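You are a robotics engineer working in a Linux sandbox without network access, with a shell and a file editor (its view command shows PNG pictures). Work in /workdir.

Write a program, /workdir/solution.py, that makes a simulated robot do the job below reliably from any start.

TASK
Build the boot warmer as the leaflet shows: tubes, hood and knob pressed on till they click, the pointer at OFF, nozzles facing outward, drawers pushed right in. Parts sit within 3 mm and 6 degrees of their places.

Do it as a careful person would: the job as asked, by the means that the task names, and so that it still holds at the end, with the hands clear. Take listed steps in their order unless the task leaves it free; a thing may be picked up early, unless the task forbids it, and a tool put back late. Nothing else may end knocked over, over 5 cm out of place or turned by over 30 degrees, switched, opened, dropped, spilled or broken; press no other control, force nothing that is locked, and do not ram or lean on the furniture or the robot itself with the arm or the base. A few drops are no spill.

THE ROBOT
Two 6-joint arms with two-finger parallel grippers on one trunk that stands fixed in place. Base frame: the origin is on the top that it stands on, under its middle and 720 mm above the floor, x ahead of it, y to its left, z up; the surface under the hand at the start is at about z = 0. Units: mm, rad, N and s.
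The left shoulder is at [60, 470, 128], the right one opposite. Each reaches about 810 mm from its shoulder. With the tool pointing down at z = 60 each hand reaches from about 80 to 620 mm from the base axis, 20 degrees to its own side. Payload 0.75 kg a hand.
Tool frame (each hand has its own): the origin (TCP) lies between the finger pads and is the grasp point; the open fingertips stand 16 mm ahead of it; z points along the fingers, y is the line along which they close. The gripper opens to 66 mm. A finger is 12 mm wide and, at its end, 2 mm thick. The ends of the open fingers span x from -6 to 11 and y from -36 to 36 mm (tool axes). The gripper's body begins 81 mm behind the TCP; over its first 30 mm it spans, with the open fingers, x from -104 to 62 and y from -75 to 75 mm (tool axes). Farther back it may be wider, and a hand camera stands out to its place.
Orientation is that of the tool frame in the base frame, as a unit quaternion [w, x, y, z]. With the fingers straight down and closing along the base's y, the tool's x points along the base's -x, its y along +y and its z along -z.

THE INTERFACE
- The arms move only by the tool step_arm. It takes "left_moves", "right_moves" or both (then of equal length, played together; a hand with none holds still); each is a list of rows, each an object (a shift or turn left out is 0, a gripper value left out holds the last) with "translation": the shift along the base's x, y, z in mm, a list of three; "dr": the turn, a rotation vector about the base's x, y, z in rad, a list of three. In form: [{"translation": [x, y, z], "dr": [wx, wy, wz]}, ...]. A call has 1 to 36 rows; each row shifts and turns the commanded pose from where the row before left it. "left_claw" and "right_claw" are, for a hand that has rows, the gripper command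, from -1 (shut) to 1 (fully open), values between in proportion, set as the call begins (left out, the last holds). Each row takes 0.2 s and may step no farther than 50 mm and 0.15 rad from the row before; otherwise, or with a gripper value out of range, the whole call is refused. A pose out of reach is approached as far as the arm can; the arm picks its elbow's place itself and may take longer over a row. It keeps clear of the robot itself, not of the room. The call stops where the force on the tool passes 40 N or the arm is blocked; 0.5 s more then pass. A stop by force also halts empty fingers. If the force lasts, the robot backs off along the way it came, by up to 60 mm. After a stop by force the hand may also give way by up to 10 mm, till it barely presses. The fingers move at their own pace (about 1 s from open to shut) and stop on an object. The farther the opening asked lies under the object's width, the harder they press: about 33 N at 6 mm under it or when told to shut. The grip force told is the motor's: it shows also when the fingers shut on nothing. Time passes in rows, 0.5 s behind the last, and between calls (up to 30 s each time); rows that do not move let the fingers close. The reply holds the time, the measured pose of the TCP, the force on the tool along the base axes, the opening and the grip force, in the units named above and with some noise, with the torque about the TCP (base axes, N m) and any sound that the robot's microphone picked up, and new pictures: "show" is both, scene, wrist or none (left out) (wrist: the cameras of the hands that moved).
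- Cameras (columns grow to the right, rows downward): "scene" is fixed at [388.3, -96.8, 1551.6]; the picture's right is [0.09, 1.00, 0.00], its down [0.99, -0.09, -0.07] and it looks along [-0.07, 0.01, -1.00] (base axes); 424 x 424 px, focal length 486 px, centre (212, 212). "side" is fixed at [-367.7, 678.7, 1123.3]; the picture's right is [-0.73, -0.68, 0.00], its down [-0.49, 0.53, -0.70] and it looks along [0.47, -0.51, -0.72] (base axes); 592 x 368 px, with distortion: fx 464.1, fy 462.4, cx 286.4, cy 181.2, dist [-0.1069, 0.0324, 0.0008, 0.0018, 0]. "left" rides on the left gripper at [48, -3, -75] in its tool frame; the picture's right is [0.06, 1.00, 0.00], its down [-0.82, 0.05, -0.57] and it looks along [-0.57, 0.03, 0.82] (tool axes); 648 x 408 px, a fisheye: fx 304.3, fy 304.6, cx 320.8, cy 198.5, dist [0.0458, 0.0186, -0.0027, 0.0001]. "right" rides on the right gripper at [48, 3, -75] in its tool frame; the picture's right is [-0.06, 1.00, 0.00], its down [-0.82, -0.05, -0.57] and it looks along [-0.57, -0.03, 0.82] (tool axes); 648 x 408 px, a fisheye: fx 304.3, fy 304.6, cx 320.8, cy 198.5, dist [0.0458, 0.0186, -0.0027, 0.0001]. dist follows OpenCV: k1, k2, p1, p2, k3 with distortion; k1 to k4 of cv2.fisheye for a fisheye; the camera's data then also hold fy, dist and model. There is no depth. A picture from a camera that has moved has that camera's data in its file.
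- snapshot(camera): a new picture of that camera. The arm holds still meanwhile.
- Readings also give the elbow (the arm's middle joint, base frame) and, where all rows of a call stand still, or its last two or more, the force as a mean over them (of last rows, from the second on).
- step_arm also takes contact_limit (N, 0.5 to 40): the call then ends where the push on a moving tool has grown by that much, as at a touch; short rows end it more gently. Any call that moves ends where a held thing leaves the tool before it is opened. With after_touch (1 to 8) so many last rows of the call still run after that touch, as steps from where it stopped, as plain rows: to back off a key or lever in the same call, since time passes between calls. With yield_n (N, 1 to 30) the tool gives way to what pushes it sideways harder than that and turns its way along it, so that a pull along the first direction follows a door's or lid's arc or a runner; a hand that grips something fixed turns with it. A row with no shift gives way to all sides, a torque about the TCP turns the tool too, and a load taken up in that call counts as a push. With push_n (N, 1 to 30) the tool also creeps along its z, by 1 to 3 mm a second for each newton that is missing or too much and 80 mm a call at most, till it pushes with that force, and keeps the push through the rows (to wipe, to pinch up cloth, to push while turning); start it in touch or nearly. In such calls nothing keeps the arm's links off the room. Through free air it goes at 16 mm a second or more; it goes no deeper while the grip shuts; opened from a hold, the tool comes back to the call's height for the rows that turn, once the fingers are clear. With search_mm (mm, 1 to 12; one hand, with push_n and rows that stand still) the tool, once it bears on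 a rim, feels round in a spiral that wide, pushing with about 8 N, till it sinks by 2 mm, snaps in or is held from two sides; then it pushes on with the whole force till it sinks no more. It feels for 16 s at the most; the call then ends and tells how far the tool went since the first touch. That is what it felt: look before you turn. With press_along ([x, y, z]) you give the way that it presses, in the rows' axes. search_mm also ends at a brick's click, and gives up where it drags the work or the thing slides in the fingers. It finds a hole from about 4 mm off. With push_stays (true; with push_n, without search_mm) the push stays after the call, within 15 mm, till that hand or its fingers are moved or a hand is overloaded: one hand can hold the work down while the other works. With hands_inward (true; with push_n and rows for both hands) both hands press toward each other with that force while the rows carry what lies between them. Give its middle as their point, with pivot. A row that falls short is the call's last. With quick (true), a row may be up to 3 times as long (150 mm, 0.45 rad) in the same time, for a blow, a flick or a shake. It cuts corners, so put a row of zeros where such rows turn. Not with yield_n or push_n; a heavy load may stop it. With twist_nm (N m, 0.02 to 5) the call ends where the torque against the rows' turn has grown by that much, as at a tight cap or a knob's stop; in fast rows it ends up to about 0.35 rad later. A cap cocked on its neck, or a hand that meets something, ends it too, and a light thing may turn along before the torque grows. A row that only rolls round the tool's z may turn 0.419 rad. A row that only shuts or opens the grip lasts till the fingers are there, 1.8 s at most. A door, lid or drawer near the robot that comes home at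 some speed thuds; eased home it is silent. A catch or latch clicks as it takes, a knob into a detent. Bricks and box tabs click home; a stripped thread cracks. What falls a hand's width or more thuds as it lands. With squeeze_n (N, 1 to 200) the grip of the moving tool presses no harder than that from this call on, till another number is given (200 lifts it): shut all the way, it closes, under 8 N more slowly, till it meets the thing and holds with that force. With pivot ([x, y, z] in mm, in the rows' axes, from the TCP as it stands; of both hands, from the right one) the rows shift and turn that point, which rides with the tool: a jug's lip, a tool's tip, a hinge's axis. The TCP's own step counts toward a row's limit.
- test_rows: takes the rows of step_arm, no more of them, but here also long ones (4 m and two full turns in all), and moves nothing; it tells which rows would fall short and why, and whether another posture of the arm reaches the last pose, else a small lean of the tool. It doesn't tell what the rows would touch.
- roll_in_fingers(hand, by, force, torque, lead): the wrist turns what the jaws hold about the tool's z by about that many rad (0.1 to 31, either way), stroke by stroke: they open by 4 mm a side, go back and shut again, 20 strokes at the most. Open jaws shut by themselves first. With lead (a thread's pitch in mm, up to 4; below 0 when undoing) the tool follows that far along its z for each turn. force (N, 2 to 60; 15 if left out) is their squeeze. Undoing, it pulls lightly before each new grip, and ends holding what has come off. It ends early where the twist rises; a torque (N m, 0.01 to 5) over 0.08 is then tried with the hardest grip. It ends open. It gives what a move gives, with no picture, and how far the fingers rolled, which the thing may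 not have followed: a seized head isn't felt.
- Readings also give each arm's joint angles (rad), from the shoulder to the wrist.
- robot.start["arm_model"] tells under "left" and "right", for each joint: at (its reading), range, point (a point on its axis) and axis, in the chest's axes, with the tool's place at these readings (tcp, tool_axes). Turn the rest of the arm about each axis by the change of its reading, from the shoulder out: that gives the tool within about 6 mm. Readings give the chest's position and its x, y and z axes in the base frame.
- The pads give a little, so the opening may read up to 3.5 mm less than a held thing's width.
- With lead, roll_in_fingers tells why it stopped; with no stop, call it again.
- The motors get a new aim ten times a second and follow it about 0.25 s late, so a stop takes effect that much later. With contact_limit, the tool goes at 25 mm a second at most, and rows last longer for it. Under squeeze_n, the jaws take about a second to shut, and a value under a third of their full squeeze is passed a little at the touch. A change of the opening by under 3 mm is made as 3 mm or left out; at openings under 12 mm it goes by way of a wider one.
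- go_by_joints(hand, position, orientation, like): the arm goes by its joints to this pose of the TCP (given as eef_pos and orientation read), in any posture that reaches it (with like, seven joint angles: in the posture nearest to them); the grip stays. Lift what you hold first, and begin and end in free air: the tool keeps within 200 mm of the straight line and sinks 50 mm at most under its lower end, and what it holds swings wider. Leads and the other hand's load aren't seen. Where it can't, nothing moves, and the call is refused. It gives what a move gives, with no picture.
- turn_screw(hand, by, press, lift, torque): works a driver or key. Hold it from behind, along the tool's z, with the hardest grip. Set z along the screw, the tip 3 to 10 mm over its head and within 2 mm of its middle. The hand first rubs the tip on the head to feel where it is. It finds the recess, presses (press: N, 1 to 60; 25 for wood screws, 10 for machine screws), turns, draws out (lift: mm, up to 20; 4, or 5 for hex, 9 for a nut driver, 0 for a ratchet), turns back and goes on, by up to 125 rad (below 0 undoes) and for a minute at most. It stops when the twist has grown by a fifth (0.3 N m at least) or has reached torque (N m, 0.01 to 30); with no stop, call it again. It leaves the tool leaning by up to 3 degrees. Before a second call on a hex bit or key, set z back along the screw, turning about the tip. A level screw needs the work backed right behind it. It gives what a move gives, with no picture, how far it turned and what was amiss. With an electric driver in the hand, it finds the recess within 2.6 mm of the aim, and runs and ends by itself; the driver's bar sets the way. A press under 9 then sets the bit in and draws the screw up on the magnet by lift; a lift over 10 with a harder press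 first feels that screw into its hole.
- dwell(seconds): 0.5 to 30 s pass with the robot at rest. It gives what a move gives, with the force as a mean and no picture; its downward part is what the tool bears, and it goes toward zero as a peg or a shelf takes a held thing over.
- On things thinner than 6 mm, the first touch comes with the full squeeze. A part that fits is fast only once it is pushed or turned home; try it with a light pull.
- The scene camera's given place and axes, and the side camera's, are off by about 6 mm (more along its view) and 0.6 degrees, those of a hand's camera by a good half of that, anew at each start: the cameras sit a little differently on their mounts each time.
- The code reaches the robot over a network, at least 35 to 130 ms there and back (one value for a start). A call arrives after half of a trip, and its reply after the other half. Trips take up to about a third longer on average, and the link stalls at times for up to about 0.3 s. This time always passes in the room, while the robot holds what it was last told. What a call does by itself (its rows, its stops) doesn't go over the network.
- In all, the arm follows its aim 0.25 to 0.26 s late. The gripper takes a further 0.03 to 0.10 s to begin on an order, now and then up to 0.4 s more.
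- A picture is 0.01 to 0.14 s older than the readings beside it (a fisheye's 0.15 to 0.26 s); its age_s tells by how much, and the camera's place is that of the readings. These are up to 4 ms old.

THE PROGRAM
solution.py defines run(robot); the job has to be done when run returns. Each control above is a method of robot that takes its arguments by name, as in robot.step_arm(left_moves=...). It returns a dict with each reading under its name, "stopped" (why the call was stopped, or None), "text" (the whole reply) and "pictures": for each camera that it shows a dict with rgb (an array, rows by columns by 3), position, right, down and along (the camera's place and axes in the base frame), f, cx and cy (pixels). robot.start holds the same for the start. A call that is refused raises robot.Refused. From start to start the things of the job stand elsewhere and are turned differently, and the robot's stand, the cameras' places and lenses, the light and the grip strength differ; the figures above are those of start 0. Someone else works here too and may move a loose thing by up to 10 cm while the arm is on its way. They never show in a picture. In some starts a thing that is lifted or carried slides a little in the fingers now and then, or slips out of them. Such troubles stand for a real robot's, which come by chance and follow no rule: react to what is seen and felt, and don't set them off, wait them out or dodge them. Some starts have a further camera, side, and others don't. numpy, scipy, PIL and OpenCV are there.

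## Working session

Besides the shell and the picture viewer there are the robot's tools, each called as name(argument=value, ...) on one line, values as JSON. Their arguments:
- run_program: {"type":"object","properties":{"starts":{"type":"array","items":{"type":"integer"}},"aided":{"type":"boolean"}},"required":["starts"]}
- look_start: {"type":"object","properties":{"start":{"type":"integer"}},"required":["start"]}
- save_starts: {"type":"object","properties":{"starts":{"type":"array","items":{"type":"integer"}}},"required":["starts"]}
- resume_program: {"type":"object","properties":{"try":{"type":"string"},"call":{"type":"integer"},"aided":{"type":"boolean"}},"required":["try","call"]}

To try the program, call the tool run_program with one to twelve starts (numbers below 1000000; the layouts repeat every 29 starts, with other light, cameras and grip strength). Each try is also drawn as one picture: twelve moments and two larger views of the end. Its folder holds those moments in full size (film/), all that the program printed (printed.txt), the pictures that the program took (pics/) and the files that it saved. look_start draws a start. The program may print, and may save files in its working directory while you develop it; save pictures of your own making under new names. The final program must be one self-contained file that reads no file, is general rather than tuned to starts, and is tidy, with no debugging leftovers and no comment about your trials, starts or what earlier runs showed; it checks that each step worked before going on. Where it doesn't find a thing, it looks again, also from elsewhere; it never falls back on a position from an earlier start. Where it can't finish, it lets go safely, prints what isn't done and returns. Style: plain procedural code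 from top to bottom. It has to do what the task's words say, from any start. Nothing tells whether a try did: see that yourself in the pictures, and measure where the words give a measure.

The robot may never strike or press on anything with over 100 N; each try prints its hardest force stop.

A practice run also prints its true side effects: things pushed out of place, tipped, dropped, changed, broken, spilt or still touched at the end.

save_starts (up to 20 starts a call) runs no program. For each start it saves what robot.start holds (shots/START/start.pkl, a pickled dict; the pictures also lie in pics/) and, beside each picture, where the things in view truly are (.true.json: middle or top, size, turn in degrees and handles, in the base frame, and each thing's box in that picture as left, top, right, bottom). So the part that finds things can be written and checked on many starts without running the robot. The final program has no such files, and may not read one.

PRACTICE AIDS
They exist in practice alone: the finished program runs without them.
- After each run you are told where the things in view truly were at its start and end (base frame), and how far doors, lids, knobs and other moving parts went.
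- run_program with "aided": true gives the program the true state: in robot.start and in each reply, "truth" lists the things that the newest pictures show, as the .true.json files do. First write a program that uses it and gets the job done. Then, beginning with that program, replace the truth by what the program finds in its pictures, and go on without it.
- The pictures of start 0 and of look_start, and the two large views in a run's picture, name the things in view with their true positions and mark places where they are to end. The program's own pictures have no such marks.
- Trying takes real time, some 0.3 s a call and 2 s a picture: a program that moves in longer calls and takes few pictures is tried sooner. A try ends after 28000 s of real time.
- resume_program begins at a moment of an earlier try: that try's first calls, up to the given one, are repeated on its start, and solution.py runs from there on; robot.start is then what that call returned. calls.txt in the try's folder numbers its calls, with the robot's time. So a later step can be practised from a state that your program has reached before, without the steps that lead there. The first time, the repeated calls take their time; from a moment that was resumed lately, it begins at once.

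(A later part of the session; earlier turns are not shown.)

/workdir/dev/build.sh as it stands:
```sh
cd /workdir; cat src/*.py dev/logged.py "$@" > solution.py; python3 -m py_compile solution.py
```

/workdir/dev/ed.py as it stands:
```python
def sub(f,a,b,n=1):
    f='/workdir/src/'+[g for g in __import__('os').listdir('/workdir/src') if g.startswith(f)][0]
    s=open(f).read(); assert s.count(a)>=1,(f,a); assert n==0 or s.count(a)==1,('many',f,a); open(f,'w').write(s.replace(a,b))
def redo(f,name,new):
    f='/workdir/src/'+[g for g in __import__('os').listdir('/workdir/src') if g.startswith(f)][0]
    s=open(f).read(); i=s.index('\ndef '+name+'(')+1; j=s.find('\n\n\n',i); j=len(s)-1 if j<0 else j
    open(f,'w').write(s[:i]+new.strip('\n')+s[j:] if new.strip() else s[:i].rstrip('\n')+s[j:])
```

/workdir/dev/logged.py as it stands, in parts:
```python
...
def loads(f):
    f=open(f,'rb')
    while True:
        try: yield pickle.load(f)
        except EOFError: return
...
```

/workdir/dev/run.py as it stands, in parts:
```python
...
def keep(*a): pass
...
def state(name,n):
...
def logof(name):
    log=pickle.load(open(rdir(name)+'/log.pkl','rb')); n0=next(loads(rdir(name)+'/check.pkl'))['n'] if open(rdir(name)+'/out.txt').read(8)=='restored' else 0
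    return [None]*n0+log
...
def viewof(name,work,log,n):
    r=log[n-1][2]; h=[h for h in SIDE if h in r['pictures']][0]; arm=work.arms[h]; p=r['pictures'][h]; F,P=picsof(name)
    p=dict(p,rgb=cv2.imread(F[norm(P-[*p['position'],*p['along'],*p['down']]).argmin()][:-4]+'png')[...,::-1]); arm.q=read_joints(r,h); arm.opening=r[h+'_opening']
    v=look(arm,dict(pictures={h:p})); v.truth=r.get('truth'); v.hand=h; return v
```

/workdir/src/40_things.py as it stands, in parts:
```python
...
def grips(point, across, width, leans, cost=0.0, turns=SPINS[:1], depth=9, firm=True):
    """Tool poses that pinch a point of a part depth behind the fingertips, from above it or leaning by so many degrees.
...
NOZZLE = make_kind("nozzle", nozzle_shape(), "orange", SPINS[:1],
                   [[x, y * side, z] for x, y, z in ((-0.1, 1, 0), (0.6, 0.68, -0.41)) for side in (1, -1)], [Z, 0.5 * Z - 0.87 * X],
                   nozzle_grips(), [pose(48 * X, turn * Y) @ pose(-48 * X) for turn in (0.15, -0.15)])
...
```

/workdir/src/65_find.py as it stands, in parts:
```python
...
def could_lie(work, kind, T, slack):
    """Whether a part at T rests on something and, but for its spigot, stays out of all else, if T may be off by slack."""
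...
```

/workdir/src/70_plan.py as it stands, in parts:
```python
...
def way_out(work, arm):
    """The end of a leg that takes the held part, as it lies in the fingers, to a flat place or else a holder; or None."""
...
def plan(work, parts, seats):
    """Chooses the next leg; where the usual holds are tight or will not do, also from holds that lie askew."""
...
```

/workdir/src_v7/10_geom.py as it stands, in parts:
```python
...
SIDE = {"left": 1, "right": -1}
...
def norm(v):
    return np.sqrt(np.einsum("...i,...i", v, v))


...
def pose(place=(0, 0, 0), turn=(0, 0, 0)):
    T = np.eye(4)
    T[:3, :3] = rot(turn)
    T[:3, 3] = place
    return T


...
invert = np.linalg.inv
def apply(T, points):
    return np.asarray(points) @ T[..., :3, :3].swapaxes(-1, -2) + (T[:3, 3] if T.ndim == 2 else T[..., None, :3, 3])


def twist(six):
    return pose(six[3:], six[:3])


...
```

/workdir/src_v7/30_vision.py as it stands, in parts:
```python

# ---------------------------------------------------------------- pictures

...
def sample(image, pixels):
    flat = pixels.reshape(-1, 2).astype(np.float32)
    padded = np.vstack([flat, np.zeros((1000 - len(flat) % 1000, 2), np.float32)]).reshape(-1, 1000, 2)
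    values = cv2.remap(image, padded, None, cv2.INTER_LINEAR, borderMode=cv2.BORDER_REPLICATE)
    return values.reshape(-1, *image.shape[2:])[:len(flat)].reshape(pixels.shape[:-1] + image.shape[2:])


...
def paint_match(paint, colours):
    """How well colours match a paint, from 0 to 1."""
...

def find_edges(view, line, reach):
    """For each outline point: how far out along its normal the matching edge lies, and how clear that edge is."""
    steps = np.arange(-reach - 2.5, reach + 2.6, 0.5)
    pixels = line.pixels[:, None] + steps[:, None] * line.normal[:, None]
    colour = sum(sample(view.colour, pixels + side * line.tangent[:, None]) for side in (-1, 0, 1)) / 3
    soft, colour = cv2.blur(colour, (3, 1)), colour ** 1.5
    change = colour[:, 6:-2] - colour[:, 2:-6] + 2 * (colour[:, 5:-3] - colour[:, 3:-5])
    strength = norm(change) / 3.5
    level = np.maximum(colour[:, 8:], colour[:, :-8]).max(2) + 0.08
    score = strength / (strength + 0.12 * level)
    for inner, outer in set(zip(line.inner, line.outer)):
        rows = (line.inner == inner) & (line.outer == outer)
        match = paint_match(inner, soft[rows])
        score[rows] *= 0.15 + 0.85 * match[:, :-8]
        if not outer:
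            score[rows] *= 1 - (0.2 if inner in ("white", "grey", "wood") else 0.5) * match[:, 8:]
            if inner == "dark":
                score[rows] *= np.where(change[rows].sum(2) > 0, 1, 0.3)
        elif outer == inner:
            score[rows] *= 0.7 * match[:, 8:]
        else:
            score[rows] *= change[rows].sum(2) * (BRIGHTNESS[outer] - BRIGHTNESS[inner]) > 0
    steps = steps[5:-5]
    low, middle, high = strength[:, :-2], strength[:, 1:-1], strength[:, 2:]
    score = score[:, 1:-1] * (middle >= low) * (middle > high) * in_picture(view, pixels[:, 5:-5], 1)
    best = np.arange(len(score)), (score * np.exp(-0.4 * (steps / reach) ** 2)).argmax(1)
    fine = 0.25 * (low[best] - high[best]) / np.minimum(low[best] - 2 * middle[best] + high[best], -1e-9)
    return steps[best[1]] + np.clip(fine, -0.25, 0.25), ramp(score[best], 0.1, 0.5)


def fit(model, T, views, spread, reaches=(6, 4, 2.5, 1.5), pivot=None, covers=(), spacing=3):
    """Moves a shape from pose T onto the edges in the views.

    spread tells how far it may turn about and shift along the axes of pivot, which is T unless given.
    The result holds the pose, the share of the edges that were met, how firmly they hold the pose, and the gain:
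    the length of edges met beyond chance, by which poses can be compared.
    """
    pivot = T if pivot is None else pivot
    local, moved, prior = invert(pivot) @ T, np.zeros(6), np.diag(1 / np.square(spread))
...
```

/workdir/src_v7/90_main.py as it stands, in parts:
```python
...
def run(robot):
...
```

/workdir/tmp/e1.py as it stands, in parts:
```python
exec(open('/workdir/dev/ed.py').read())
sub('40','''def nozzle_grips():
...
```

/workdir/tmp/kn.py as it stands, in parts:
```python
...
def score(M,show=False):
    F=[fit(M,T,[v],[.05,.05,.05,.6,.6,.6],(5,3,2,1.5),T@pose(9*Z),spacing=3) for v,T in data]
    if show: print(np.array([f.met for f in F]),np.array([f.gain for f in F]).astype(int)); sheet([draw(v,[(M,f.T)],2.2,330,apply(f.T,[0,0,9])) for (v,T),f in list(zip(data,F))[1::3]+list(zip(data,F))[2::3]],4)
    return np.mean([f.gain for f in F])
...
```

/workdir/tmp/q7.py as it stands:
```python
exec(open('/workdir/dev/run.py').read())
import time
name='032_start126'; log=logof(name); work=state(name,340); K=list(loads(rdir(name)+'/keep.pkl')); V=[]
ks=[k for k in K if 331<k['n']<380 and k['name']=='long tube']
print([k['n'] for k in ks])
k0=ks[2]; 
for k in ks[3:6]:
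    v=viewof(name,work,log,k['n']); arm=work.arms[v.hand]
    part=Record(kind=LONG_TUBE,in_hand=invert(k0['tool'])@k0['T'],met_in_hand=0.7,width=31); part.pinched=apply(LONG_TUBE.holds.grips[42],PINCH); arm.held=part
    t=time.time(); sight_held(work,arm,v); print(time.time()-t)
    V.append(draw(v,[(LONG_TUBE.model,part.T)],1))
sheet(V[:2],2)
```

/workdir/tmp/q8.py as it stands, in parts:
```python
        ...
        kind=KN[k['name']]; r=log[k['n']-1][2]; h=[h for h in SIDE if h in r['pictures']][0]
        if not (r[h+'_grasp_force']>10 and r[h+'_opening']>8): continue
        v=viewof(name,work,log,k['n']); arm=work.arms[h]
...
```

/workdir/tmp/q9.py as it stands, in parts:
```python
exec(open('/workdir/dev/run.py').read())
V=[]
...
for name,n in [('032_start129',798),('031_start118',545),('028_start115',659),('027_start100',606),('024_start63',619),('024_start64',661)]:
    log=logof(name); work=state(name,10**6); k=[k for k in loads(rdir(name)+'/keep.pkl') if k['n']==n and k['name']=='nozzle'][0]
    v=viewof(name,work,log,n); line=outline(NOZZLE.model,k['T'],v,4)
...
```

View /workdir/tmp/a.png

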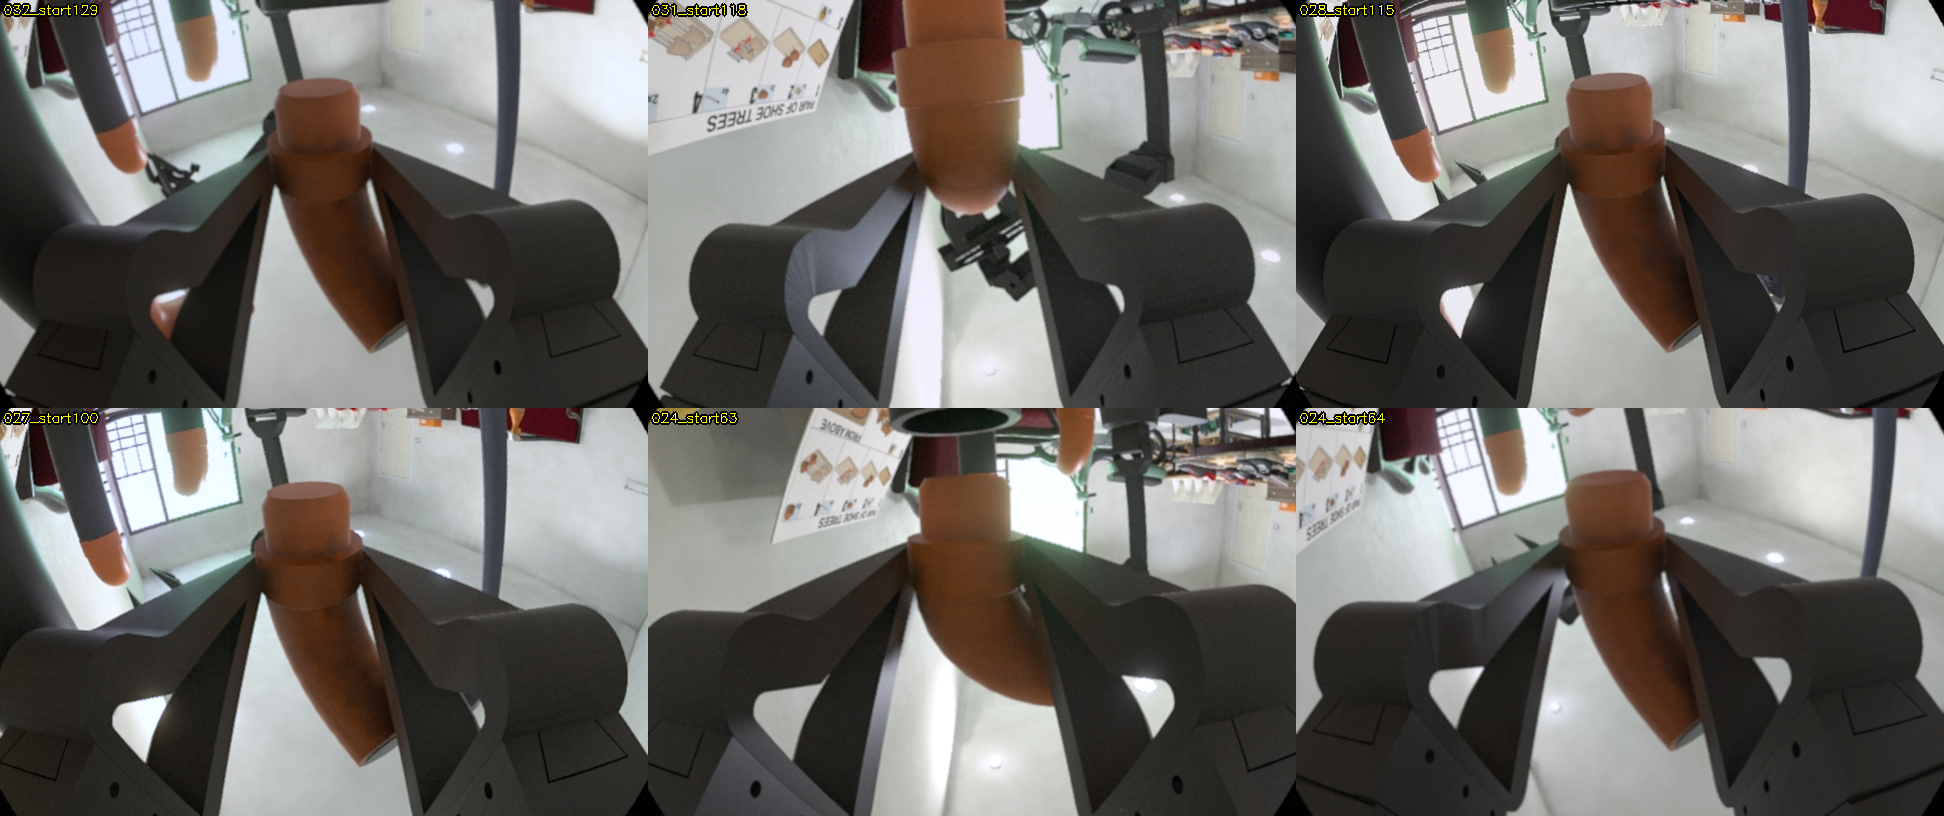

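```bash
cd /workdir; export OMP_NUM_THREADS=1 OPENBLAS_NUM_THREADS=1; cat > tmp/q10.py <<'E'
exec(open('/workdir/dev/run.py').read())
src=open('/workdir/src/30_vision.py').read(); src=src[src.index('def find_edges'):src.index('def fit(')]
old=find_edges; fns=[old]
for depth,w in ((5,0.7),(4,0.5),(7,0.6)):
    exec(src.replace('''        score[rows] *= 0.15 + 0.85 * match[:, :-8]
''','''        deeper = paint_match(inner, sample(view.colour, pixels[rows, :-8] - %f * line.normal[rows, None])) if inner == "orange" else 0
        score[rows] *= 0.15 + 0.85 * np.maximum(match[:, :-8], %f * deeper)
'''%(depth,w))); fns.append(find_edges)
R=[]; rng=np.random.default_rng(0)
for d in sorted(glob.glob('runs/03[12]*'))+['runs/027_start100','runs/028_start115','runs/024_start63','runs/024_start64']:
    name=os.path.basename(d); log=logof(name); work=state(name,10**6)
    if work.B is None: continue
    for k in loads(d+'/keep.pkl'):
        if k['name']!='nozzle' or not log[k['n']-1][2].get('pictures'): continue
        r=log[k['n']-1][2]; h=[h for h in SIDE if h in r['pictures']][0]
        held=r[h+'_grasp_force']>10 and r[h+'_opening']>8
        if not held and rng.random()<0.6: continue
        v=viewof(name,work,log,k['n']); c=apply(k['T'],NOZZLE.middle)
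        ts=[t['centre']-work.B for t in k['truth'] if 'nozzle' in t['name']]
        if not ts: continue
        t=min(ts,key=lambda t:norm(t-c)); P=pose(c); S=P@twist(rng.normal(0,[.02,.02,.02,1,1,1]))@invert(P)@k['T']; o=[]
        for find_edges in fns:
            f=fit(NOZZLE.model,S,[v],[.05]*3+[2.5]*3,(5,3.5,2.5,2),P); o.append([f.met,norm(apply(f.T,NOZZLE.middle)-t),norm(apply(f.T,NOZZLE.hull)-apply(k['T'],NOZZLE.hull)).mean()])
        R.append((held,np.array(o)))
np.set_printoptions(precision=2)
for nm,sel in (('held good',lambda h,o:h and o[0,0]>.38),('held poor',lambda h,o:h and o[0,0]<=.38),('free',lambda h,o:not h)):
    A=np.array([o for h,o in R if sel(h,o)]); print(nm,len(A)); print(np.hstack([A.mean(0),np.median(A,0),np.percentile(A,90,0)]))
E
time python3 tmp/q10.py
```

```text
held good 442
[[0.61 1.31 0.59 0.61 1.14 0.28 0.74 2.17 1.55]
 [0.7  1.33 0.66 0.73 1.19 0.39 0.81 2.2  1.59]
 [0.67 1.3  0.59 0.69 1.14 0.32 0.78 2.09 1.43]
 [0.69 1.34 0.67 0.72 1.17 0.38 0.81 2.24 1.63]]
held poor 51
[[0.26 2.08 2.19 0.26 1.79 2.16 0.35 3.49 3.71]
 [0.39 2.07 1.96 0.38 1.82 2.03 0.54 3.58 3.37]
 [0.34 1.93 1.9  0.33 1.71 2.01 0.46 3.5  3.22]
 [0.39 2.06 1.97 0.38 1.85 2.02 0.52 3.69 3.21]]
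free 236
[[0.74 1.42 0.71 0.77 1.3  0.42 0.87 2.31 1.63]
 [0.77 1.44 0.78 0.79 1.33 0.51 0.88 2.33 1.78]
 [0.76 1.42 0.7  0.78 1.32 0.4  0.88 2.27 1.65]
 [0.77 1.44 0.75 0.79 1.32 0.49 0.88 2.33 1.74]]
real	1m41.816s
user	1m40.055s
sys	0m0.768s
```

```bash
cd /workdir; export OMP_NUM_THREADS=1 OPENBLAS_NUM_THREADS=1; python3 - <<'E'
exec(open('/workdir/dev/ed.py').read())
sub('30','''        score[rows] *= 0.15 + 0.85 * match[:, :-8]
''','''        inside = match[:, :-8]
        if inner == "orange":  # against the light, a glossy rim looks grey
            inside = np.maximum(inside, 0.5 * paint_match(inner, sample(view.colour, pixels[rows, :-8] - 4 * line.normal[rows, None])))
        score[rows] *= 0.15 + 0.85 * inside
''')
E
sh dev/build.sh; python3 tmp/q7.py; cat > tmp/q11.py <<'E'
exec(open('/workdir/dev/run.py').read())
w=state('032_start129',523); parts=[p for p in w.parts if p.kind is NOZZLE and not p.seat]; leg=plan(w,parts,[s for s in w.seats if s.kind is NOZZLE and not s.part]); print(leg.cost,leg.grip,leg.end.place.T[:3,3])
seat=[s for s in w.seats if s.kind is NOZZLE and not s.part][0]; print(could_lie(w,NOZZLE,w.base@seat.T,4))
a=leg.arm; p=leg.part; a.held=p; p.in_hand=invert(p.holds.grips[leg.grip]); p.width=30
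e=way_out(w,a); print(e.place.holder,e.place.T[:3,3])
E
python3 tmp/q11.py
```

```text
[332, 334, 341, 342, 343, 364]
   held 0.33 -27 [-1.6 83.4 -0.7 -0.8 -0.1 -0.7] open 30.4 
3.095592498779297
   held 0.19 -43 [  0.6   9.6   0.8 -10.8  -0.5 -14.5] open 30.4 
3.066274881362915
   held 0.33 -13 [-1.4 83.1 -0.3 -0.5  0.  -1.1] open 30.4 
3.0175247192382812
2.90373763310685 469 [-43.8 -94.4 159.7]
True
False [-161.2 -111.6   23.9]
```

run_program(starts=[129,111,126,135,136,137,138,139,140,141,142,143], aided=true)

```text
start 129: the program ran to its end; ended at 1327 s after 682 calls; force stops 0; side effects: none; picture: runs/033_start129/film.png
truly, at the start (base frame, mm): orange nozzle middle [439.0, 190.0, 49.0], turned 0.0 degrees; orange nozzle middle [505.0, -123.0, 17.0], turned 142.0 degrees; orange nozzle middle [446.0, 290.0, 24.0], turned -152.0 degrees; orange nozzle middle [500.0, -311.0, 20.0], turned 134.0 degrees; white filter cartridge middle [278.0, 226.0, 31.0], turned 99.0 degrees; blue drip drawer middle [201.0, 108.0, 22.0], turned -75.0 degrees; white filter cartridge middle [350.0, -284.0, 31.0], turned -179.0 degrees; blue drip drawer middle [219.0, -217.0, 22.0], turned -163.0 degrees; long air tube middle [400.0, 396.0, 24.0], turned 175.0 degrees; long air tube middle [458.0, -463.0, 22.0], turned -70.0 degrees; short air tube middle [334.0, 350.0, 27.0], turned 171.0 degrees; short air tube middle [311.0, -462.0, 24.0], turned -156.0 degrees; grey filter hood middle [185.0, 321.0, 22.0], turned 5.0 degrees; red timer knob middle [240.0, -370.0, 18.0], turned -125.0 degrees; boot warmer base middle [345.0, -25.0, 49.0], turned -90.0 degrees; beige work board middle [345.0, -25.0, 14.0], turned -90.0 degrees
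truly, at the end (base frame, mm): orange nozzle middle [300.0, 85.0, 181.0], turned 91.0 degrees; orange nozzle middle [386.0, -136.0, 241.0], turned -90.0 degrees; orange nozzle middle [386.0, 86.0, 241.0], turned 92.0 degrees; orange nozzle middle [301.0, -136.0, 181.0], turned -89.0 degrees; white filter cartridge middle [385.0, -26.0, 81.0], turned 90.0 degrees; blue drip drawer middle [344.0, 84.0, 29.0], turned 90.0 degrees; white filter cartridge middle [347.0, -26.0, 81.0], turned 90.0 degrees; blue drip drawer middle [344.0, -135.0, 29.0], turned -90.0 degrees; long air tube middle [386.0, 70.0, 141.0], turned 61.0 degrees; long air tube middle [387.0, -120.0, 141.0], turned 130.0 degrees; short air tube middle [300.0, 69.0, 111.0], turned 75.0 degrees; short air tube middle [301.0, -121.0, 111.0], turned -15.0 degrees; grey filter hood middle [365.0, -25.0, 95.0], turned -90.0 degrees; red timer knob middle [297.0, -26.0, 88.0], turned -90.0 degrees; leaflet middle [619.0, -410.0, 133.0], turned -90.0 degrees; leaflet middle [619.0, 360.0, 133.0], turned -90.0 degrees

start 111: the program ran to its end; ended at 1267 s after 646 calls; force stops 0; side effects: none; picture: runs/033_start111/film.png
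truly, at the start (base frame, mm): orange nozzle middle [442.0, 135.0, 27.0], turned -52.0 degrees; orange nozzle middle [445.0, -187.0, 24.0], turned -32.0 degrees; orange nozzle middle [439.0, 270.0, 49.0], turned 0.0 degrees; orange nozzle middle [484.0, -354.0, 21.0], turned 78.0 degrees; white filter cartridge middle [376.0, 281.0, 31.0], turned -74.0 degrees; blue drip drawer middle [187.0, 172.0, 20.0], turned 74.0 degrees; white filter cartridge middle [266.0, -336.0, 31.0], turned -22.0 degrees; blue drip drawer middle [245.0, -239.0, 22.0], turned -90.0 degrees; long air tube middle [338.0, 415.0, 23.0], turned 142.0 degrees; long air tube middle [417.0, -456.0, 23.0], turned -168.0 degrees; short air tube middle [296.0, 416.0, 22.0], turned 136.0 degrees; short air tube middle [291.0, -477.0, 23.0], turned -20.0 degrees; grey filter hood middle [189.0, 374.0, 21.0], turned 174.0 degrees; red timer knob middle [192.0, -393.0, 15.0], turned 31.0 degrees; boot warmer base middle [345.0, -25.0, 49.0], turned -90.0 degrees; beige work board middle [345.0, -25.0, 14.0], turned -90.0 degrees
truly, at the end (base frame, mm): orange nozzle middle [388.0, -136.0, 241.0], turned -91.0 degrees; orange nozzle middle [303.0, -136.0, 181.0], turned -89.0 degrees; orange nozzle middle [303.0, 85.0, 181.0], turned 91.0 degrees; orange nozzle middle [387.0, 85.0, 241.0], turned 91.0 degrees; white filter cartridge middle [386.0, -25.0, 81.0], turned -90.0 degrees; blue drip drawer middle [346.0, 84.0, 29.0], turned 90.0 degrees; white filter cartridge middle [348.0, -25.0, 81.0], turned -90.0 degrees; blue drip drawer middle [346.0, -134.0, 29.0], turned -90.0 degrees; long air tube middle [388.0, -120.0, 141.0], turned -74.0 degrees; long air tube middle [388.0, 70.0, 141.0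], turned -149.0 degrees; short air tube middle [302.0, 70.0, 111.0], turned -118.0 degrees; short air tube middle [302.0, -120.0, 111.0], turned 166.0 degrees; grey filter hood middle [367.0, -25.0, 95.0], turned 90.0 degrees; red timer knob middle [299.0, -25.0, 88.0], turned -90.0 degrees; leaflet middle [619.0, 360.0, 133.0], turned -90.0 degrees; leaflet middle [619.0, -410.0, 133.0], turned -90.0 degrees

start 126: the program ran to its end; ended at 1703 s after 877 calls; force stops 0; side effects: none; picture: runs/033_start126/film.png
truly, at the start (base frame, mm): orange nozzle middle [511.0, 224.0, 21.0], turned 45.0 degrees; orange nozzle middle [450.0, -284.0, 26.0], turned 36.0 degrees; orange nozzle middle [439.0, 270.0, 49.0], turned 0.0 degrees; orange nozzle middle [419.0, -338.0, 33.0], turned 161.0 degrees; white filter cartridge middle [340.0, 240.0, 31.0], turned 64.0 degrees; blue drip drawer middle [163.0, 180.0, 18.0], turned 124.0 degrees; white filter cartridge middle [174.0, -277.0, 22.0], turned 25.0 degrees; blue drip drawer middle [305.0, -237.0, 22.0], turned -175.0 degrees; long air tube middle [357.0, 310.0, 26.0], turned -151.0 degrees; long air tube middle [408.0, -429.0, 26.0], turned -163.0 degrees; short air tube middle [290.0, 350.0, 27.0], turned -156.0 degrees; short air tube middle [332.0, -454.0, 23.0], turned -24.0 degrees; grey filter hood middle [202.0, 390.0, 22.0], turned 164.0 degrees; red timer knob middle [204.0, -391.0, 18.0], turned 142.0 degrees; boot warmer base middle [345.0, -25.0, 49.0], turned -90.0 degrees; beige work board middle [345.0, -25.0, 14.0], turned -90.0 degrees
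truly, at the end (base frame, mm): orange nozzle middle [297.0, -133.0, 181.0], turned -90.0 degrees; orange nozzle middle [385.0, 88.0, 241.0], turned 90.0 degrees; orange nozzle middle [299.0, 88.0, 181.0], turned 91.0 degrees; orange nozzle middle [384.0, -134.0, 241.0], turned -90.0 degrees; white filter cartridge middle [344.0, -23.0, 81.0], turned 90.0 degrees; blue drip drawer middle [343.0, 87.0, 29.0], turned 90.0 degrees; white filter cartridge middle [382.0, -23.0, 81.0], turned 89.0 degrees; blue drip drawer middle [341.0, -132.0, 29.0], turned -90.0 degrees; long air tube middle [384.0, -118.0, 141.0], turned 165.0 degrees; long air tube middle [385.0, 72.0, 141.0], turned -148.0 degrees; short air tube middle [299.0, 73.0, 111.0], turned 51.0 degrees; short air tube middle [298.0, -117.0, 111.0], turned 158.0 degrees; grey filter hood middle [363.0, -23.0, 95.0], turned 89.0 degrees; red timer knob middle [295.0, -22.0, 88.0], turned -91.0 degrees; leaflet middle [623.0, 359.0, 133.0], turned -89.0 degrees; leaflet middle [614.0, -391.0, 133.0], turned -91.0 degrees
hood: it does not go in; trying again
nozzle: it is not where it was; trying again

start 135: the program ran to its end; ended at 1201 s after 605 calls; force stops 0; side effects: none; picture: runs/033_start135/film.png
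truly, at the start (base frame, mm): orange nozzle middle [370.0, 295.0, 24.0], turned 144.0 degrees; orange nozzle middle [456.0, -174.0, 30.0], turned -153.0 degrees; orange nozzle middle [455.0, 307.0, 24.0], turned -145.0 degrees; orange nozzle middle [439.0, -320.0, 49.0], turned 0.0 degrees; white filter cartridge middle [251.0, 283.0, 31.0], turned 12.0 degrees; blue drip drawer middle [167.0, 183.0, 18.0], turned -70.0 degrees; white filter cartridge middle [300.0, -498.0, 22.0], turned -161.0 degrees; blue drip drawer middle [192.0, -194.0, 21.0], turned -60.0 degrees; long air tube middle [450.0, 360.0, 89.0], turned -91.0 degrees; long air tube middle [450.0, -410.0, 89.0], turned -90.0 degrees; short air tube middle [306.0, 455.0, 18.0], turned 87.0 degrees; short air tube middle [385.0, -457.0, 24.0], turned -133.0 degrees; grey filter hood middle [202.0, 372.0, 21.0], turned -29.0 degrees; red timer knob middle [201.0, -365.0, 18.0], turned 42.0 degrees; boot warmer base middle [345.0, -25.0, 49.0], turned -90.0 degrees; beige work board middle [345.0, -25.0, 14.0], turned -90.0 degrees
truly, at the end (base frame, mm): orange nozzle middle [302.0, 86.0, 181.0], turned 90.0 degrees; orange nozzle middle [388.0, -136.0, 241.0], turned -90.0 degrees; orange nozzle middle [388.0, 86.0, 241.0], turned 90.0 degrees; orange nozzle middle [303.0, -135.0, 181.0], turned -90.0 degrees; white filter cartridge middle [386.0, -25.0, 81.0], turned 89.0 degrees; blue drip drawer middle [346.0, 84.0, 29.0], turned 90.0 degrees; white filter cartridge middle [349.0, -25.0, 81.0], turned 90.0 degrees; blue drip drawer middle [346.0, -134.0, 29.0], turned -90.0 degrees; long air tube middle [388.0, 70.0, 141.0], turned -54.0 degrees; long air tube middle [388.0, -120.0, 141.0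], turned -106.0 degrees; short air tube middle [302.0, 70.0, 111.0], turned -22.0 degrees; short air tube middle [302.0, -120.0, 111.0], turned 178.0 degrees; grey filter hood middle [367.0, -25.0, 95.0], turned -90.0 degrees; red timer knob middle [299.0, -25.0, 88.0], turned -90.0 degrees; leaflet middle [608.0, -391.0, 133.0], turned -89.0 degrees; leaflet middle [619.0, 360.0, 133.0], turned -90.0 degrees
hood: the fingers do not get round it; trying again

start 136: the program ran to its end; ended at 1268 s after 662 calls; force stops 0; side effects: none; picture: runs/033_start136/film.png
truly, at the start (base frame, mm): orange nozzle middle [439.0, 190.0, 49.0], turned 0.0 degrees; orange nozzle middle [371.0, -227.0, 24.0], turned -37.0 degrees; orange nozzle middle [431.0, 295.0, 24.0], turned -125.0 degrees; orange nozzle middle [499.0, -267.0, 20.0], turned 142.0 degrees; white filter cartridge middle [338.0, 250.0, 31.0], turned -157.0 degrees; blue drip drawer middle [200.0, 121.0, 22.0], turned 73.0 degrees; white filter cartridge middle [327.0, -263.0, 31.0], turned 179.0 degrees; blue drip drawer middle [245.0, -239.0, 22.0], turned -90.0 degrees; long air tube middle [379.0, 436.0, 18.0], turned 89.0 degrees; long air tube middle [437.0, -468.0, 22.0], turned -67.0 degrees; short air tube middle [297.0, 347.0, 27.0], turned -36.0 degrees; short air tube middle [306.0, -481.0, 20.0], turned 164.0 degrees; grey filter hood middle [203.0, 346.0, 25.0], turned -71.0 degrees; red timer knob middle [255.0, -339.0, 18.0], turned 127.0 degrees; boot warmer base middle [345.0, -25.0, 49.0], turned -90.0 degrees; beige work board middle [345.0, -25.0, 14.0], turned -90.0 degrees
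truly, at the end (base frame, mm): orange nozzle middle [303.0, 85.0, 181.0], turned 90.0 degrees; orange nozzle middle [303.0, -136.0, 181.0], turned -90.0 degrees; orange nozzle middle [389.0, 87.0, 241.0], turned 91.0 degrees; orange nozzle middle [388.0, -136.0, 241.0], turned -90.0 degrees; white filter cartridge middle [387.0, -25.0, 81.0], turned -90.0 degrees; blue drip drawer middle [346.0, 84.0, 29.0], turned 90.0 degrees; white filter cartridge middle [349.0, -24.0, 81.0], turned 90.0 degrees; blue drip drawer middle [346.0, -134.0, 29.0], turned -90.0 degrees; long air tube middle [389.0, 70.0, 141.0], turned -176.0 degrees; long air tube middle [389.0, -120.0, 141.0], turned -92.0 degrees; short air tube middle [303.0, 70.0, 111.0], turned 152.0 degrees; short air tube middle [303.0, -120.0, 111.0], turned -102.0 degrees; grey filter hood middle [368.0, -25.0, 95.0], turned 90.0 degrees; red timer knob middle [300.0, -25.0, 88.0], turned -90.0 degrees; leaflet middle [621.0, -411.0, 133.0], turned -90.0 degrees; leaflet middle [619.0, 360.0, 133.0], turned -90.0 degrees
nozzle: the fingers do not get round it; trying again

start 137: the program ran to its end; ended at 1238 s after 662 calls; force stops 0; side effects: none; picture: runs/033_start137/film.png
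truly, at the start (base frame, mm): orange nozzle middle [389.0, 240.0, 49.0], turned 0.0 degrees; orange nozzle middle [301.0, -148.0, 24.0], turned -7.0 degrees; orange nozzle middle [389.0, 320.0, 49.0], turned 0.0 degrees; orange nozzle middle [389.0, -270.0, 49.0], turned 0.0 degrees; white filter cartridge middle [419.0, 92.0, 31.0], turned 47.0 degrees; blue drip drawer middle [56.0, 256.0, 13.0], turned 101.0 degrees; white filter cartridge middle [227.0, -348.0, 31.0], turned 49.0 degrees; blue drip drawer middle [143.0, -166.0, 21.0], turned -125.0 degrees; long air tube middle [330.0, 546.0, 17.0], turned -7.0 degrees; long air tube middle [387.0, -458.0, 18.0], turned 103.0 degrees; short air tube middle [271.0, 434.0, 26.0], turned 178.0 degrees; short air tube middle [251.0, -429.0, 18.0], turned -58.0 degrees; grey filter hood middle [230.0, 364.0, 25.0], turned -92.0 degrees; red timer knob middle [142.0, -310.0, 15.0], turned -149.0 degrees; boot warmer base middle [295.0, 25.0, 49.0], turned -90.0 degrees; beige work board middle [295.0, 25.0, 14.0], turned -90.0 degrees
truly, at the end (base frame, mm): orange nozzle middle [338.0, 135.0, 241.0], turned 91.0 degrees; orange nozzle middle [339.0, -86.0, 241.0], turned -89.0 degrees; orange nozzle middle [252.0, 135.0, 181.0], turned 90.0 degrees; orange nozzle middle [253.0, -85.0, 181.0], turned -90.0 degrees; white filter cartridge middle [299.0, 25.0, 81.0], turned -90.0 degrees; blue drip drawer middle [296.0, -84.0, 29.0], turned -90.0 degrees; white filter cartridge middle [337.0, 25.0, 81.0], turned -90.0 degrees; blue drip drawer middle [296.0, 134.0, 29.0], turned 90.0 degrees; long air tube middle [338.0, 120.0, 141.0], turned -159.0 degrees; long air tube middle [338.0, -70.0, 141.0], turned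 103.0 degrees; short air tube middle [252.0, 120.0, 111.0], turned 119.0 degrees; short air tube middle [252.0, -70.0, 111.0], turned -152.0 degrees; grey filter hood middle [317.0, 25.0, 95.0], turned 90.0 degrees; red timer knob middle [249.0, 25.0, 88.0], turned -90.0 degrees; leaflet middle [569.0, 410.0, 133.0], turned -90.0 degrees; leaflet middle [569.0, -360.0, 133.0], turned -90.0 degrees

start 138: the program ran to its end; ended at 1279 s after 636 calls; force stops 0; side effects: none; picture: runs/033_start138/film.png
truly, at the start (base frame, mm): orange nozzle middle [518.0, 129.0, 21.0], turned -29.0 degrees; orange nozzle middle [439.0, -240.0, 49.0], turned 0.0 degrees; orange nozzle middle [439.0, 270.0, 49.0], turned 0.0 degrees; orange nozzle middle [480.0, -270.0, 21.0], turned -49.0 degrees; white filter cartridge middle [323.0, 228.0, 31.0], turned -22.0 degrees; blue drip drawer middle [179.0, 98.0, 19.0], turned 115.0 degrees; white filter cartridge middle [327.0, -371.0, 31.0], turned -72.0 degrees; blue drip drawer middle [332.0, -248.0, 22.0], turned -83.0 degrees; long air tube middle [501.0, 324.0, 22.0], turned -4.0 degrees; long air tube middle [450.0, -410.0, 89.0], turned -90.0 degrees; short air tube middle [402.0, 300.0, 27.0], turned -76.0 degrees; short air tube middle [319.0, -537.0, 18.0], turned 56.0 degrees; grey filter hood middle [244.0, 301.0, 25.0], turned 175.0 degrees; red timer knob middle [261.0, -389.0, 18.0], turned -37.0 degrees; boot warmer base middle [345.0, -25.0, 49.0], turned -90.0 degrees; beige work board middle [345.0, -25.0, 14.0], turned -90.0 degrees
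truly, at the end (base frame, mm): orange nozzle middle [387.0, 87.0, 241.0], turned 91.0 degrees; orange nozzle middle [301.0, -135.0, 181.0], turned -93.0 degrees; orange nozzle middle [302.0, 86.0, 181.0], turned 91.0 degrees; orange nozzle middle [388.0, -136.0, 241.0], turned -90.0 degrees; white filter cartridge middle [386.0, -25.0, 81.0], turned 89.0 degrees; blue drip drawer middle [345.0, 84.0, 29.0], turned 90.0 degrees; white filter cartridge middle [349.0, -25.0, 81.0], turned 90.0 degrees; blue drip drawer middle [346.0, -134.0, 29.0], turned -90.0 degrees; long air tube middle [388.0, 70.0, 141.0], turned 62.0 degrees; long air tube middle [388.0, -120.0, 141.0], turned -87.0 degrees; short air tube middle [302.0, 70.0, 111.0], turned 134.0 degrees; short air tube middle [302.0, -120.0, 111.0], turned -134.0 degrees; grey filter hood middle [367.0, -25.0, 95.0], turned -90.0 degrees; red timer knob middle [299.0, -25.0, 88.0], turned -90.0 degrees; leaflet middle [619.0, -410.0, 133.0], turned -90.0 degrees; leaflet middle [620.0, 361.0, 133.0], turned -90.0 degrees

start 139: the program ran to its end; ended at 1260 s after 625 calls; force stops 0; side effects: none; picture: runs/033_start139/film.png
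truly, at the start (base frame, mm): orange nozzle middle [441.0, 181.0, 49.0], turned -171.0 degrees; orange nozzle middle [439.0, -240.0, 49.0], turned 0.0 degrees; orange nozzle middle [514.0, 250.0, 21.0], turned 42.0 degrees; orange nozzle middle [442.0, -352.0, 24.0], turned 160.0 degrees; white filter cartridge middle [254.0, 416.0, 27.0], turned 82.0 degrees; blue drip drawer middle [237.0, 171.0, 22.0], turned 13.0 degrees; white filter cartridge middle [375.0, -342.0, 31.0], turned -142.0 degrees; blue drip drawer middle [206.0, -259.0, 22.0], turned 74.0 degrees; long air tube middle [456.0, 402.0, 24.0], turned -164.0 degrees; long air tube middle [504.0, -410.0, 17.0], turned -1.0 degrees; short air tube middle [327.0, 361.0, 27.0], turned 170.0 degrees; short air tube middle [310.0, -565.0, 18.0], turned -106.0 degrees; grey filter hood middle [205.0, 285.0, 25.0], turned 71.0 degrees; red timer knob middle [260.0, -393.0, 18.0], turned 2.0 degrees; boot warmer base middle [345.0, -25.0, 49.0], turned -90.0 degrees; beige work board middle [345.0, -25.0, 14.0], turned -90.0 degrees
truly, at the end (base frame, mm): orange nozzle middle [302.0, 86.0, 181.0], turned 91.0 degrees; orange nozzle middle [300.0, -135.0, 181.0], turned -92.0 degrees; orange nozzle middle [387.0, 86.0, 241.0], turned 90.0 degrees; orange nozzle middle [388.0, -135.0, 241.0], turned -91.0 degrees; white filter cartridge middle [386.0, -25.0, 81.0], turned -90.0 degrees; blue drip drawer middle [345.0, 85.0, 29.0], turned 90.0 degrees; white filter cartridge middle [348.0, -24.0, 81.0], turned -90.0 degrees; blue drip drawer middle [345.0, -133.0, 29.0], turned -90.0 degrees; long air tube middle [388.0, 71.0, 141.0], turned 54.0 degrees; long air tube middle [388.0, -119.0, 141.0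], turned -108.0 degrees; short air tube middle [302.0, 71.0, 111.0], turned 73.0 degrees; short air tube middle [302.0, -119.0, 111.0], turned -119.0 degrees; grey filter hood middle [367.0, -24.0, 95.0], turned -90.0 degrees; red timer knob middle [299.0, -24.0, 88.0], turned -90.0 degrees; leaflet middle [619.0, -410.0, 133.0], turned -90.0 degrees; leaflet middle [619.0, 360.0, 133.0], turned -90.0 degrees

start 140: the program ran to its end; ended at 1447 s after 705 calls; force stops 0; side effects: none; picture: runs/033_start140/film.png
truly, at the start (base frame, mm): orange nozzle middle [442.0, 135.0, 27.0], turned -52.0 degrees; orange nozzle middle [445.0, -187.0, 24.0], turned -32.0 degrees; orange nozzle middle [439.0, 270.0, 49.0], turned 0.0 degrees; orange nozzle middle [484.0, -354.0, 21.0], turned 78.0 degrees; white filter cartridge middle [376.0, 281.0, 31.0], turned -74.0 degrees; blue drip drawer middle [187.0, 172.0, 20.0], turned 74.0 degrees; white filter cartridge middle [266.0, -336.0, 31.0], turned -22.0 degrees; blue drip drawer middle [245.0, -239.0, 22.0], turned -90.0 degrees; long air tube middle [338.0, 415.0, 23.0], turned 142.0 degrees; long air tube middle [417.0, -456.0, 23.0], turned -168.0 degrees; short air tube middle [296.0, 416.0, 22.0], turned 136.0 degrees; short air tube middle [291.0, -477.0, 23.0], turned -20.0 degrees; grey filter hood middle [189.0, 374.0, 21.0], turned 174.0 degrees; red timer knob middle [192.0, -393.0, 15.0], turned 31.0 degrees; boot warmer base middle [345.0, -25.0, 49.0], turned -90.0 degrees; beige work board middle [345.0, -25.0, 14.0], turned -90.0 degrees
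truly, at the end (base frame, mm): orange nozzle middle [388.0, -136.0, 241.0], turned -90.0 degrees; orange nozzle middle [302.0, -135.0, 181.0], turned -89.0 degrees; orange nozzle middle [302.0, 86.0, 181.0], turned 90.0 degrees; orange nozzle middle [388.0, 86.0, 241.0], turned 90.0 degrees; white filter cartridge middle [386.0, -25.0, 81.0], turned -90.0 degrees; blue drip drawer middle [345.0, 85.0, 29.0], turned 90.0 degrees; white filter cartridge middle [348.0, -24.0, 81.0], turned -90.0 degrees; blue drip drawer middle [346.0, -134.0, 29.0], turned -90.0 degrees; long air tube middle [389.0, 70.0, 141.0], turned -157.0 degrees; long air tube middle [388.0, -120.0, 141.0], turned -87.0 degrees; short air tube middle [303.0, 70.0, 111.0], turned 109.0 degrees; short air tube middle [302.0, -120.0, 111.0], turned 168.0 degrees; grey filter hood middle [367.0, -25.0, 95.0], turned 90.0 degrees; red timer knob middle [299.0, -25.0, 88.0], turned -90.0 degrees; leaflet middle [619.0, -410.0, 133.0], turned -90.0 degrees; leaflet middle [619.0, 360.0, 133.0], turned -90.0 degrees
long tube: the fingers do not get round it; trying again
long tube: the fingers do not get round it; trying again

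start 141: the program ran to its end; ended at 1318 s after 675 calls; force stops 0; side effects: none; picture: runs/033_start141/film.png
truly, at the start (base frame, mm): orange nozzle middle [448.0, 201.0, 24.0], turned -5.0 degrees; orange nozzle middle [439.0, -190.0, 49.0], turned 0.0 degrees; orange nozzle middle [408.0, 290.0, 27.0], turned 46.0 degrees; orange nozzle middle [492.0, -310.0, 21.0], turned -114.0 degrees; white filter cartridge middle [333.0, 325.0, 31.0], turned -98.0 degrees; blue drip drawer middle [249.0, 221.0, 22.0], turned 150.0 degrees; white filter cartridge middle [385.0, -413.0, 27.0], turned -90.0 degrees; blue drip drawer middle [211.0, -208.0, 22.0], turned -135.0 degrees; long air tube middle [487.0, 278.0, 25.0], turned -159.0 degrees; long air tube middle [424.0, -496.0, 17.0], turned -10.0 degrees; short air tube middle [375.0, 410.0, 59.0], turned -90.0 degrees; short air tube middle [284.0, -402.0, 24.0], turned -18.0 degrees; grey filter hood middle [258.0, 409.0, 25.0], turned 30.0 degrees; red timer knob middle [162.0, -327.0, 9.0], turned 62.0 degrees; boot warmer base middle [345.0, 25.0, 49.0], turned -90.0 degrees; beige work board middle [345.0, 25.0, 14.0], turned -90.0 degrees
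truly, at the end (base frame, mm): orange nozzle middle [389.0, -86.0, 241.0], turned -90.0 degrees; orange nozzle middle [301.0, -86.0, 181.0], turned -91.0 degrees; orange nozzle middle [302.0, 136.0, 181.0], turned 89.0 degrees; orange nozzle middle [388.0, 135.0, 241.0], turned 90.0 degrees; white filter cartridge middle [348.0, 25.0, 81.0], turned 90.0 degrees; blue drip drawer middle [345.0, 134.0, 29.0], turned 90.0 degrees; white filter cartridge middle [386.0, 25.0, 81.0], turned -89.0 degrees; blue drip drawer middle [345.0, -84.0, 29.0], turned -90.0 degrees; long air tube middle [388.0, 120.0, 141.0], turned 151.0 degrees; long air tube middle [388.0, -70.0, 141.0], turned -123.0 degrees; short air tube middle [302.0, 120.0, 111.0], turned -17.0 degrees; short air tube middle [302.0, -70.0, 111.0], turned 177.0 degrees; grey filter hood middle [367.0, 25.0, 95.0], turned -90.0 degrees; red timer knob middle [299.0, 25.0, 88.0], turned -91.0 degrees; leaflet middle [613.0, -345.0, 133.0], turned -91.0 degrees; leaflet middle [619.0, 410.0, 133.0], turned -90.0 degrees
knob: it is not where it was; trying again

start 142: the program ran to its end; ended at 1177 s after 631 calls; force stops 0; side effects: none; picture: runs/033_start142/film.png
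truly, at the start (base frame, mm): orange nozzle middle [484.0, 170.0, 22.0], turned -31.0 degrees; orange nozzle middle [439.0, -240.0, 49.0], turned 0.0 degrees; orange nozzle middle [439.0, 270.0, 49.0], turned 0.0 degrees; orange nozzle middle [439.0, -320.0, 49.0], turned 0.0 degrees; white filter cartridge middle [306.0, 439.0, 10.0], turned 38.0 degrees; blue drip drawer middle [188.0, 211.0, 20.0], turned -104.0 degrees; white filter cartridge middle [162.0, -324.0, 22.0], turned 113.0 degrees; blue drip drawer middle [245.0, -239.0, 22.0], turned -90.0 degrees; long air tube middle [423.0, 393.0, 87.0], turned 28.0 degrees; long air tube middle [398.0, -569.0, 18.0], turned -106.0 degrees; short air tube middle [382.0, 318.0, 27.0], turned -99.0 degrees; short air tube middle [302.0, -457.0, 23.0], turned -178.0 degrees; grey filter hood middle [241.0, 382.0, 25.0], turned -136.0 degrees; red timer knob middle [282.0, -379.0, 18.0], turned -108.0 degrees; boot warmer base middle [345.0, -25.0, 49.0], turned -90.0 degrees; beige work board middle [345.0, -25.0, 14.0], turned -90.0 degrees
truly, at the end (base frame, mm): orange nozzle middle [388.0, 87.0, 241.0], turned 91.0 degrees; orange nozzle middle [388.0, -135.0, 241.0], turned -91.0 degrees; orange nozzle middle [303.0, 86.0, 181.0], turned 90.0 degrees; orange nozzle middle [303.0, -135.0, 181.0], turned -89.0 degrees; white filter cartridge middle [386.0, -25.0, 81.0], turned -91.0 degrees; blue drip drawer middle [346.0, 85.0, 29.0], turned 90.0 degrees; blue drip drawer middle [346.0, -134.0, 29.0], turned -90.0 degrees; long air tube middle [388.0, 70.0, 141.0], turned 89.0 degrees; long air tube middle [388.0, -120.0, 141.0], turned -130.0 degrees; short air tube middle [302.0, -120.0, 111.0],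 turned 168.0 degrees; short air tube middle [302.0, 70.0, 111.0], turned -165.0 degrees; grey filter hood middle [367.0, -25.0, 95.0], turned 90.0 degrees; red timer knob middle [299.0, -25.0, 88.0], turned -90.0 degrees; leaflet middle [619.0, -410.0, 133.0], turned -90.0 degrees; leaflet middle [619.0, 360.0, 133.0], turned -90.0 degrees

start 143: the program ran to its end; ended at 1350 s after 686 calls; force stops 0; side effects: none; picture: runs/033_start143/film.png
truly, at the start (base frame, mm): orange nozzle middle [354.0, 194.0, 24.0], turned -152.0 degrees; orange nozzle middle [398.0, -82.0, 26.0], turned 73.0 degrees; orange nozzle middle [452.0, 263.0, 21.0], turned -144.0 degrees; orange nozzle middle [432.0, -222.0, 30.0], turned 116.0 degrees; white filter cartridge middle [235.0, 373.0, 31.0], turned -29.0 degrees; blue drip drawer middle [154.0, 213.0, 22.0], turned 9.0 degrees; white filter cartridge middle [314.0, -221.0, 31.0], turned -73.0 degrees; blue drip drawer middle [142.0, -169.0, 21.0], turned 76.0 degrees; long air tube middle [400.0, 410.0, 89.0], turned -90.0 degrees; long air tube middle [428.0, -388.0, 24.0], turned 150.0 degrees; short air tube middle [321.0, 458.0, 22.0], turned -15.0 degrees; short air tube middle [289.0, -354.0, 27.0], turned 13.0 degrees; grey filter hood middle [232.0, 440.0, 25.0], turned 93.0 degrees; red timer knob middle [169.0, -286.0, 18.0], turned -50.0 degrees; boot warmer base middle [295.0, 25.0, 49.0], turned -90.0 degrees; beige work board middle [295.0, 25.0, 14.0], turned -90.0 degrees
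truly, at the end (base frame, mm): orange nozzle middle [254.0, 137.0, 181.0], turned 90.0 degrees; orange nozzle middle [254.0, -85.0, 181.0], turned -90.0 degrees; orange nozzle middle [340.0, 138.0, 241.0], turned 91.0 degrees; orange nozzle middle [340.0, -84.0, 241.0], turned -90.0 degrees; white filter cartridge middle [300.0, 26.0, 81.0], turned -90.0 degrees; blue drip drawer middle [298.0, 136.0, 29.0], turned 90.0 degrees; white filter cartridge middle [338.0, 26.0, 81.0], turned 90.0 degrees; blue drip drawer middle [298.0, -83.0, 29.0], turned -90.0 degrees; long air tube middle [340.0, 121.0, 141.0], turned -102.0 degrees; long air tube middle [340.0, -69.0, 141.0], turned -172.0 degrees; short air tube middle [254.0, 122.0, 111.0], turned 148.0 degrees; short air tube middle [254.0, -68.0, 111.0], turned -173.0 degrees; grey filter hood middle [319.0, 26.0, 95.0], turned -90.0 degrees; red timer knob middle [251.0, 27.0, 88.0], turned -89.0 degrees; leaflet middle [569.0, 410.0, 133.0], turned -90.0 degrees; leaflet middle [569.0, -360.0, 133.0], turned -90.0 degrees
```

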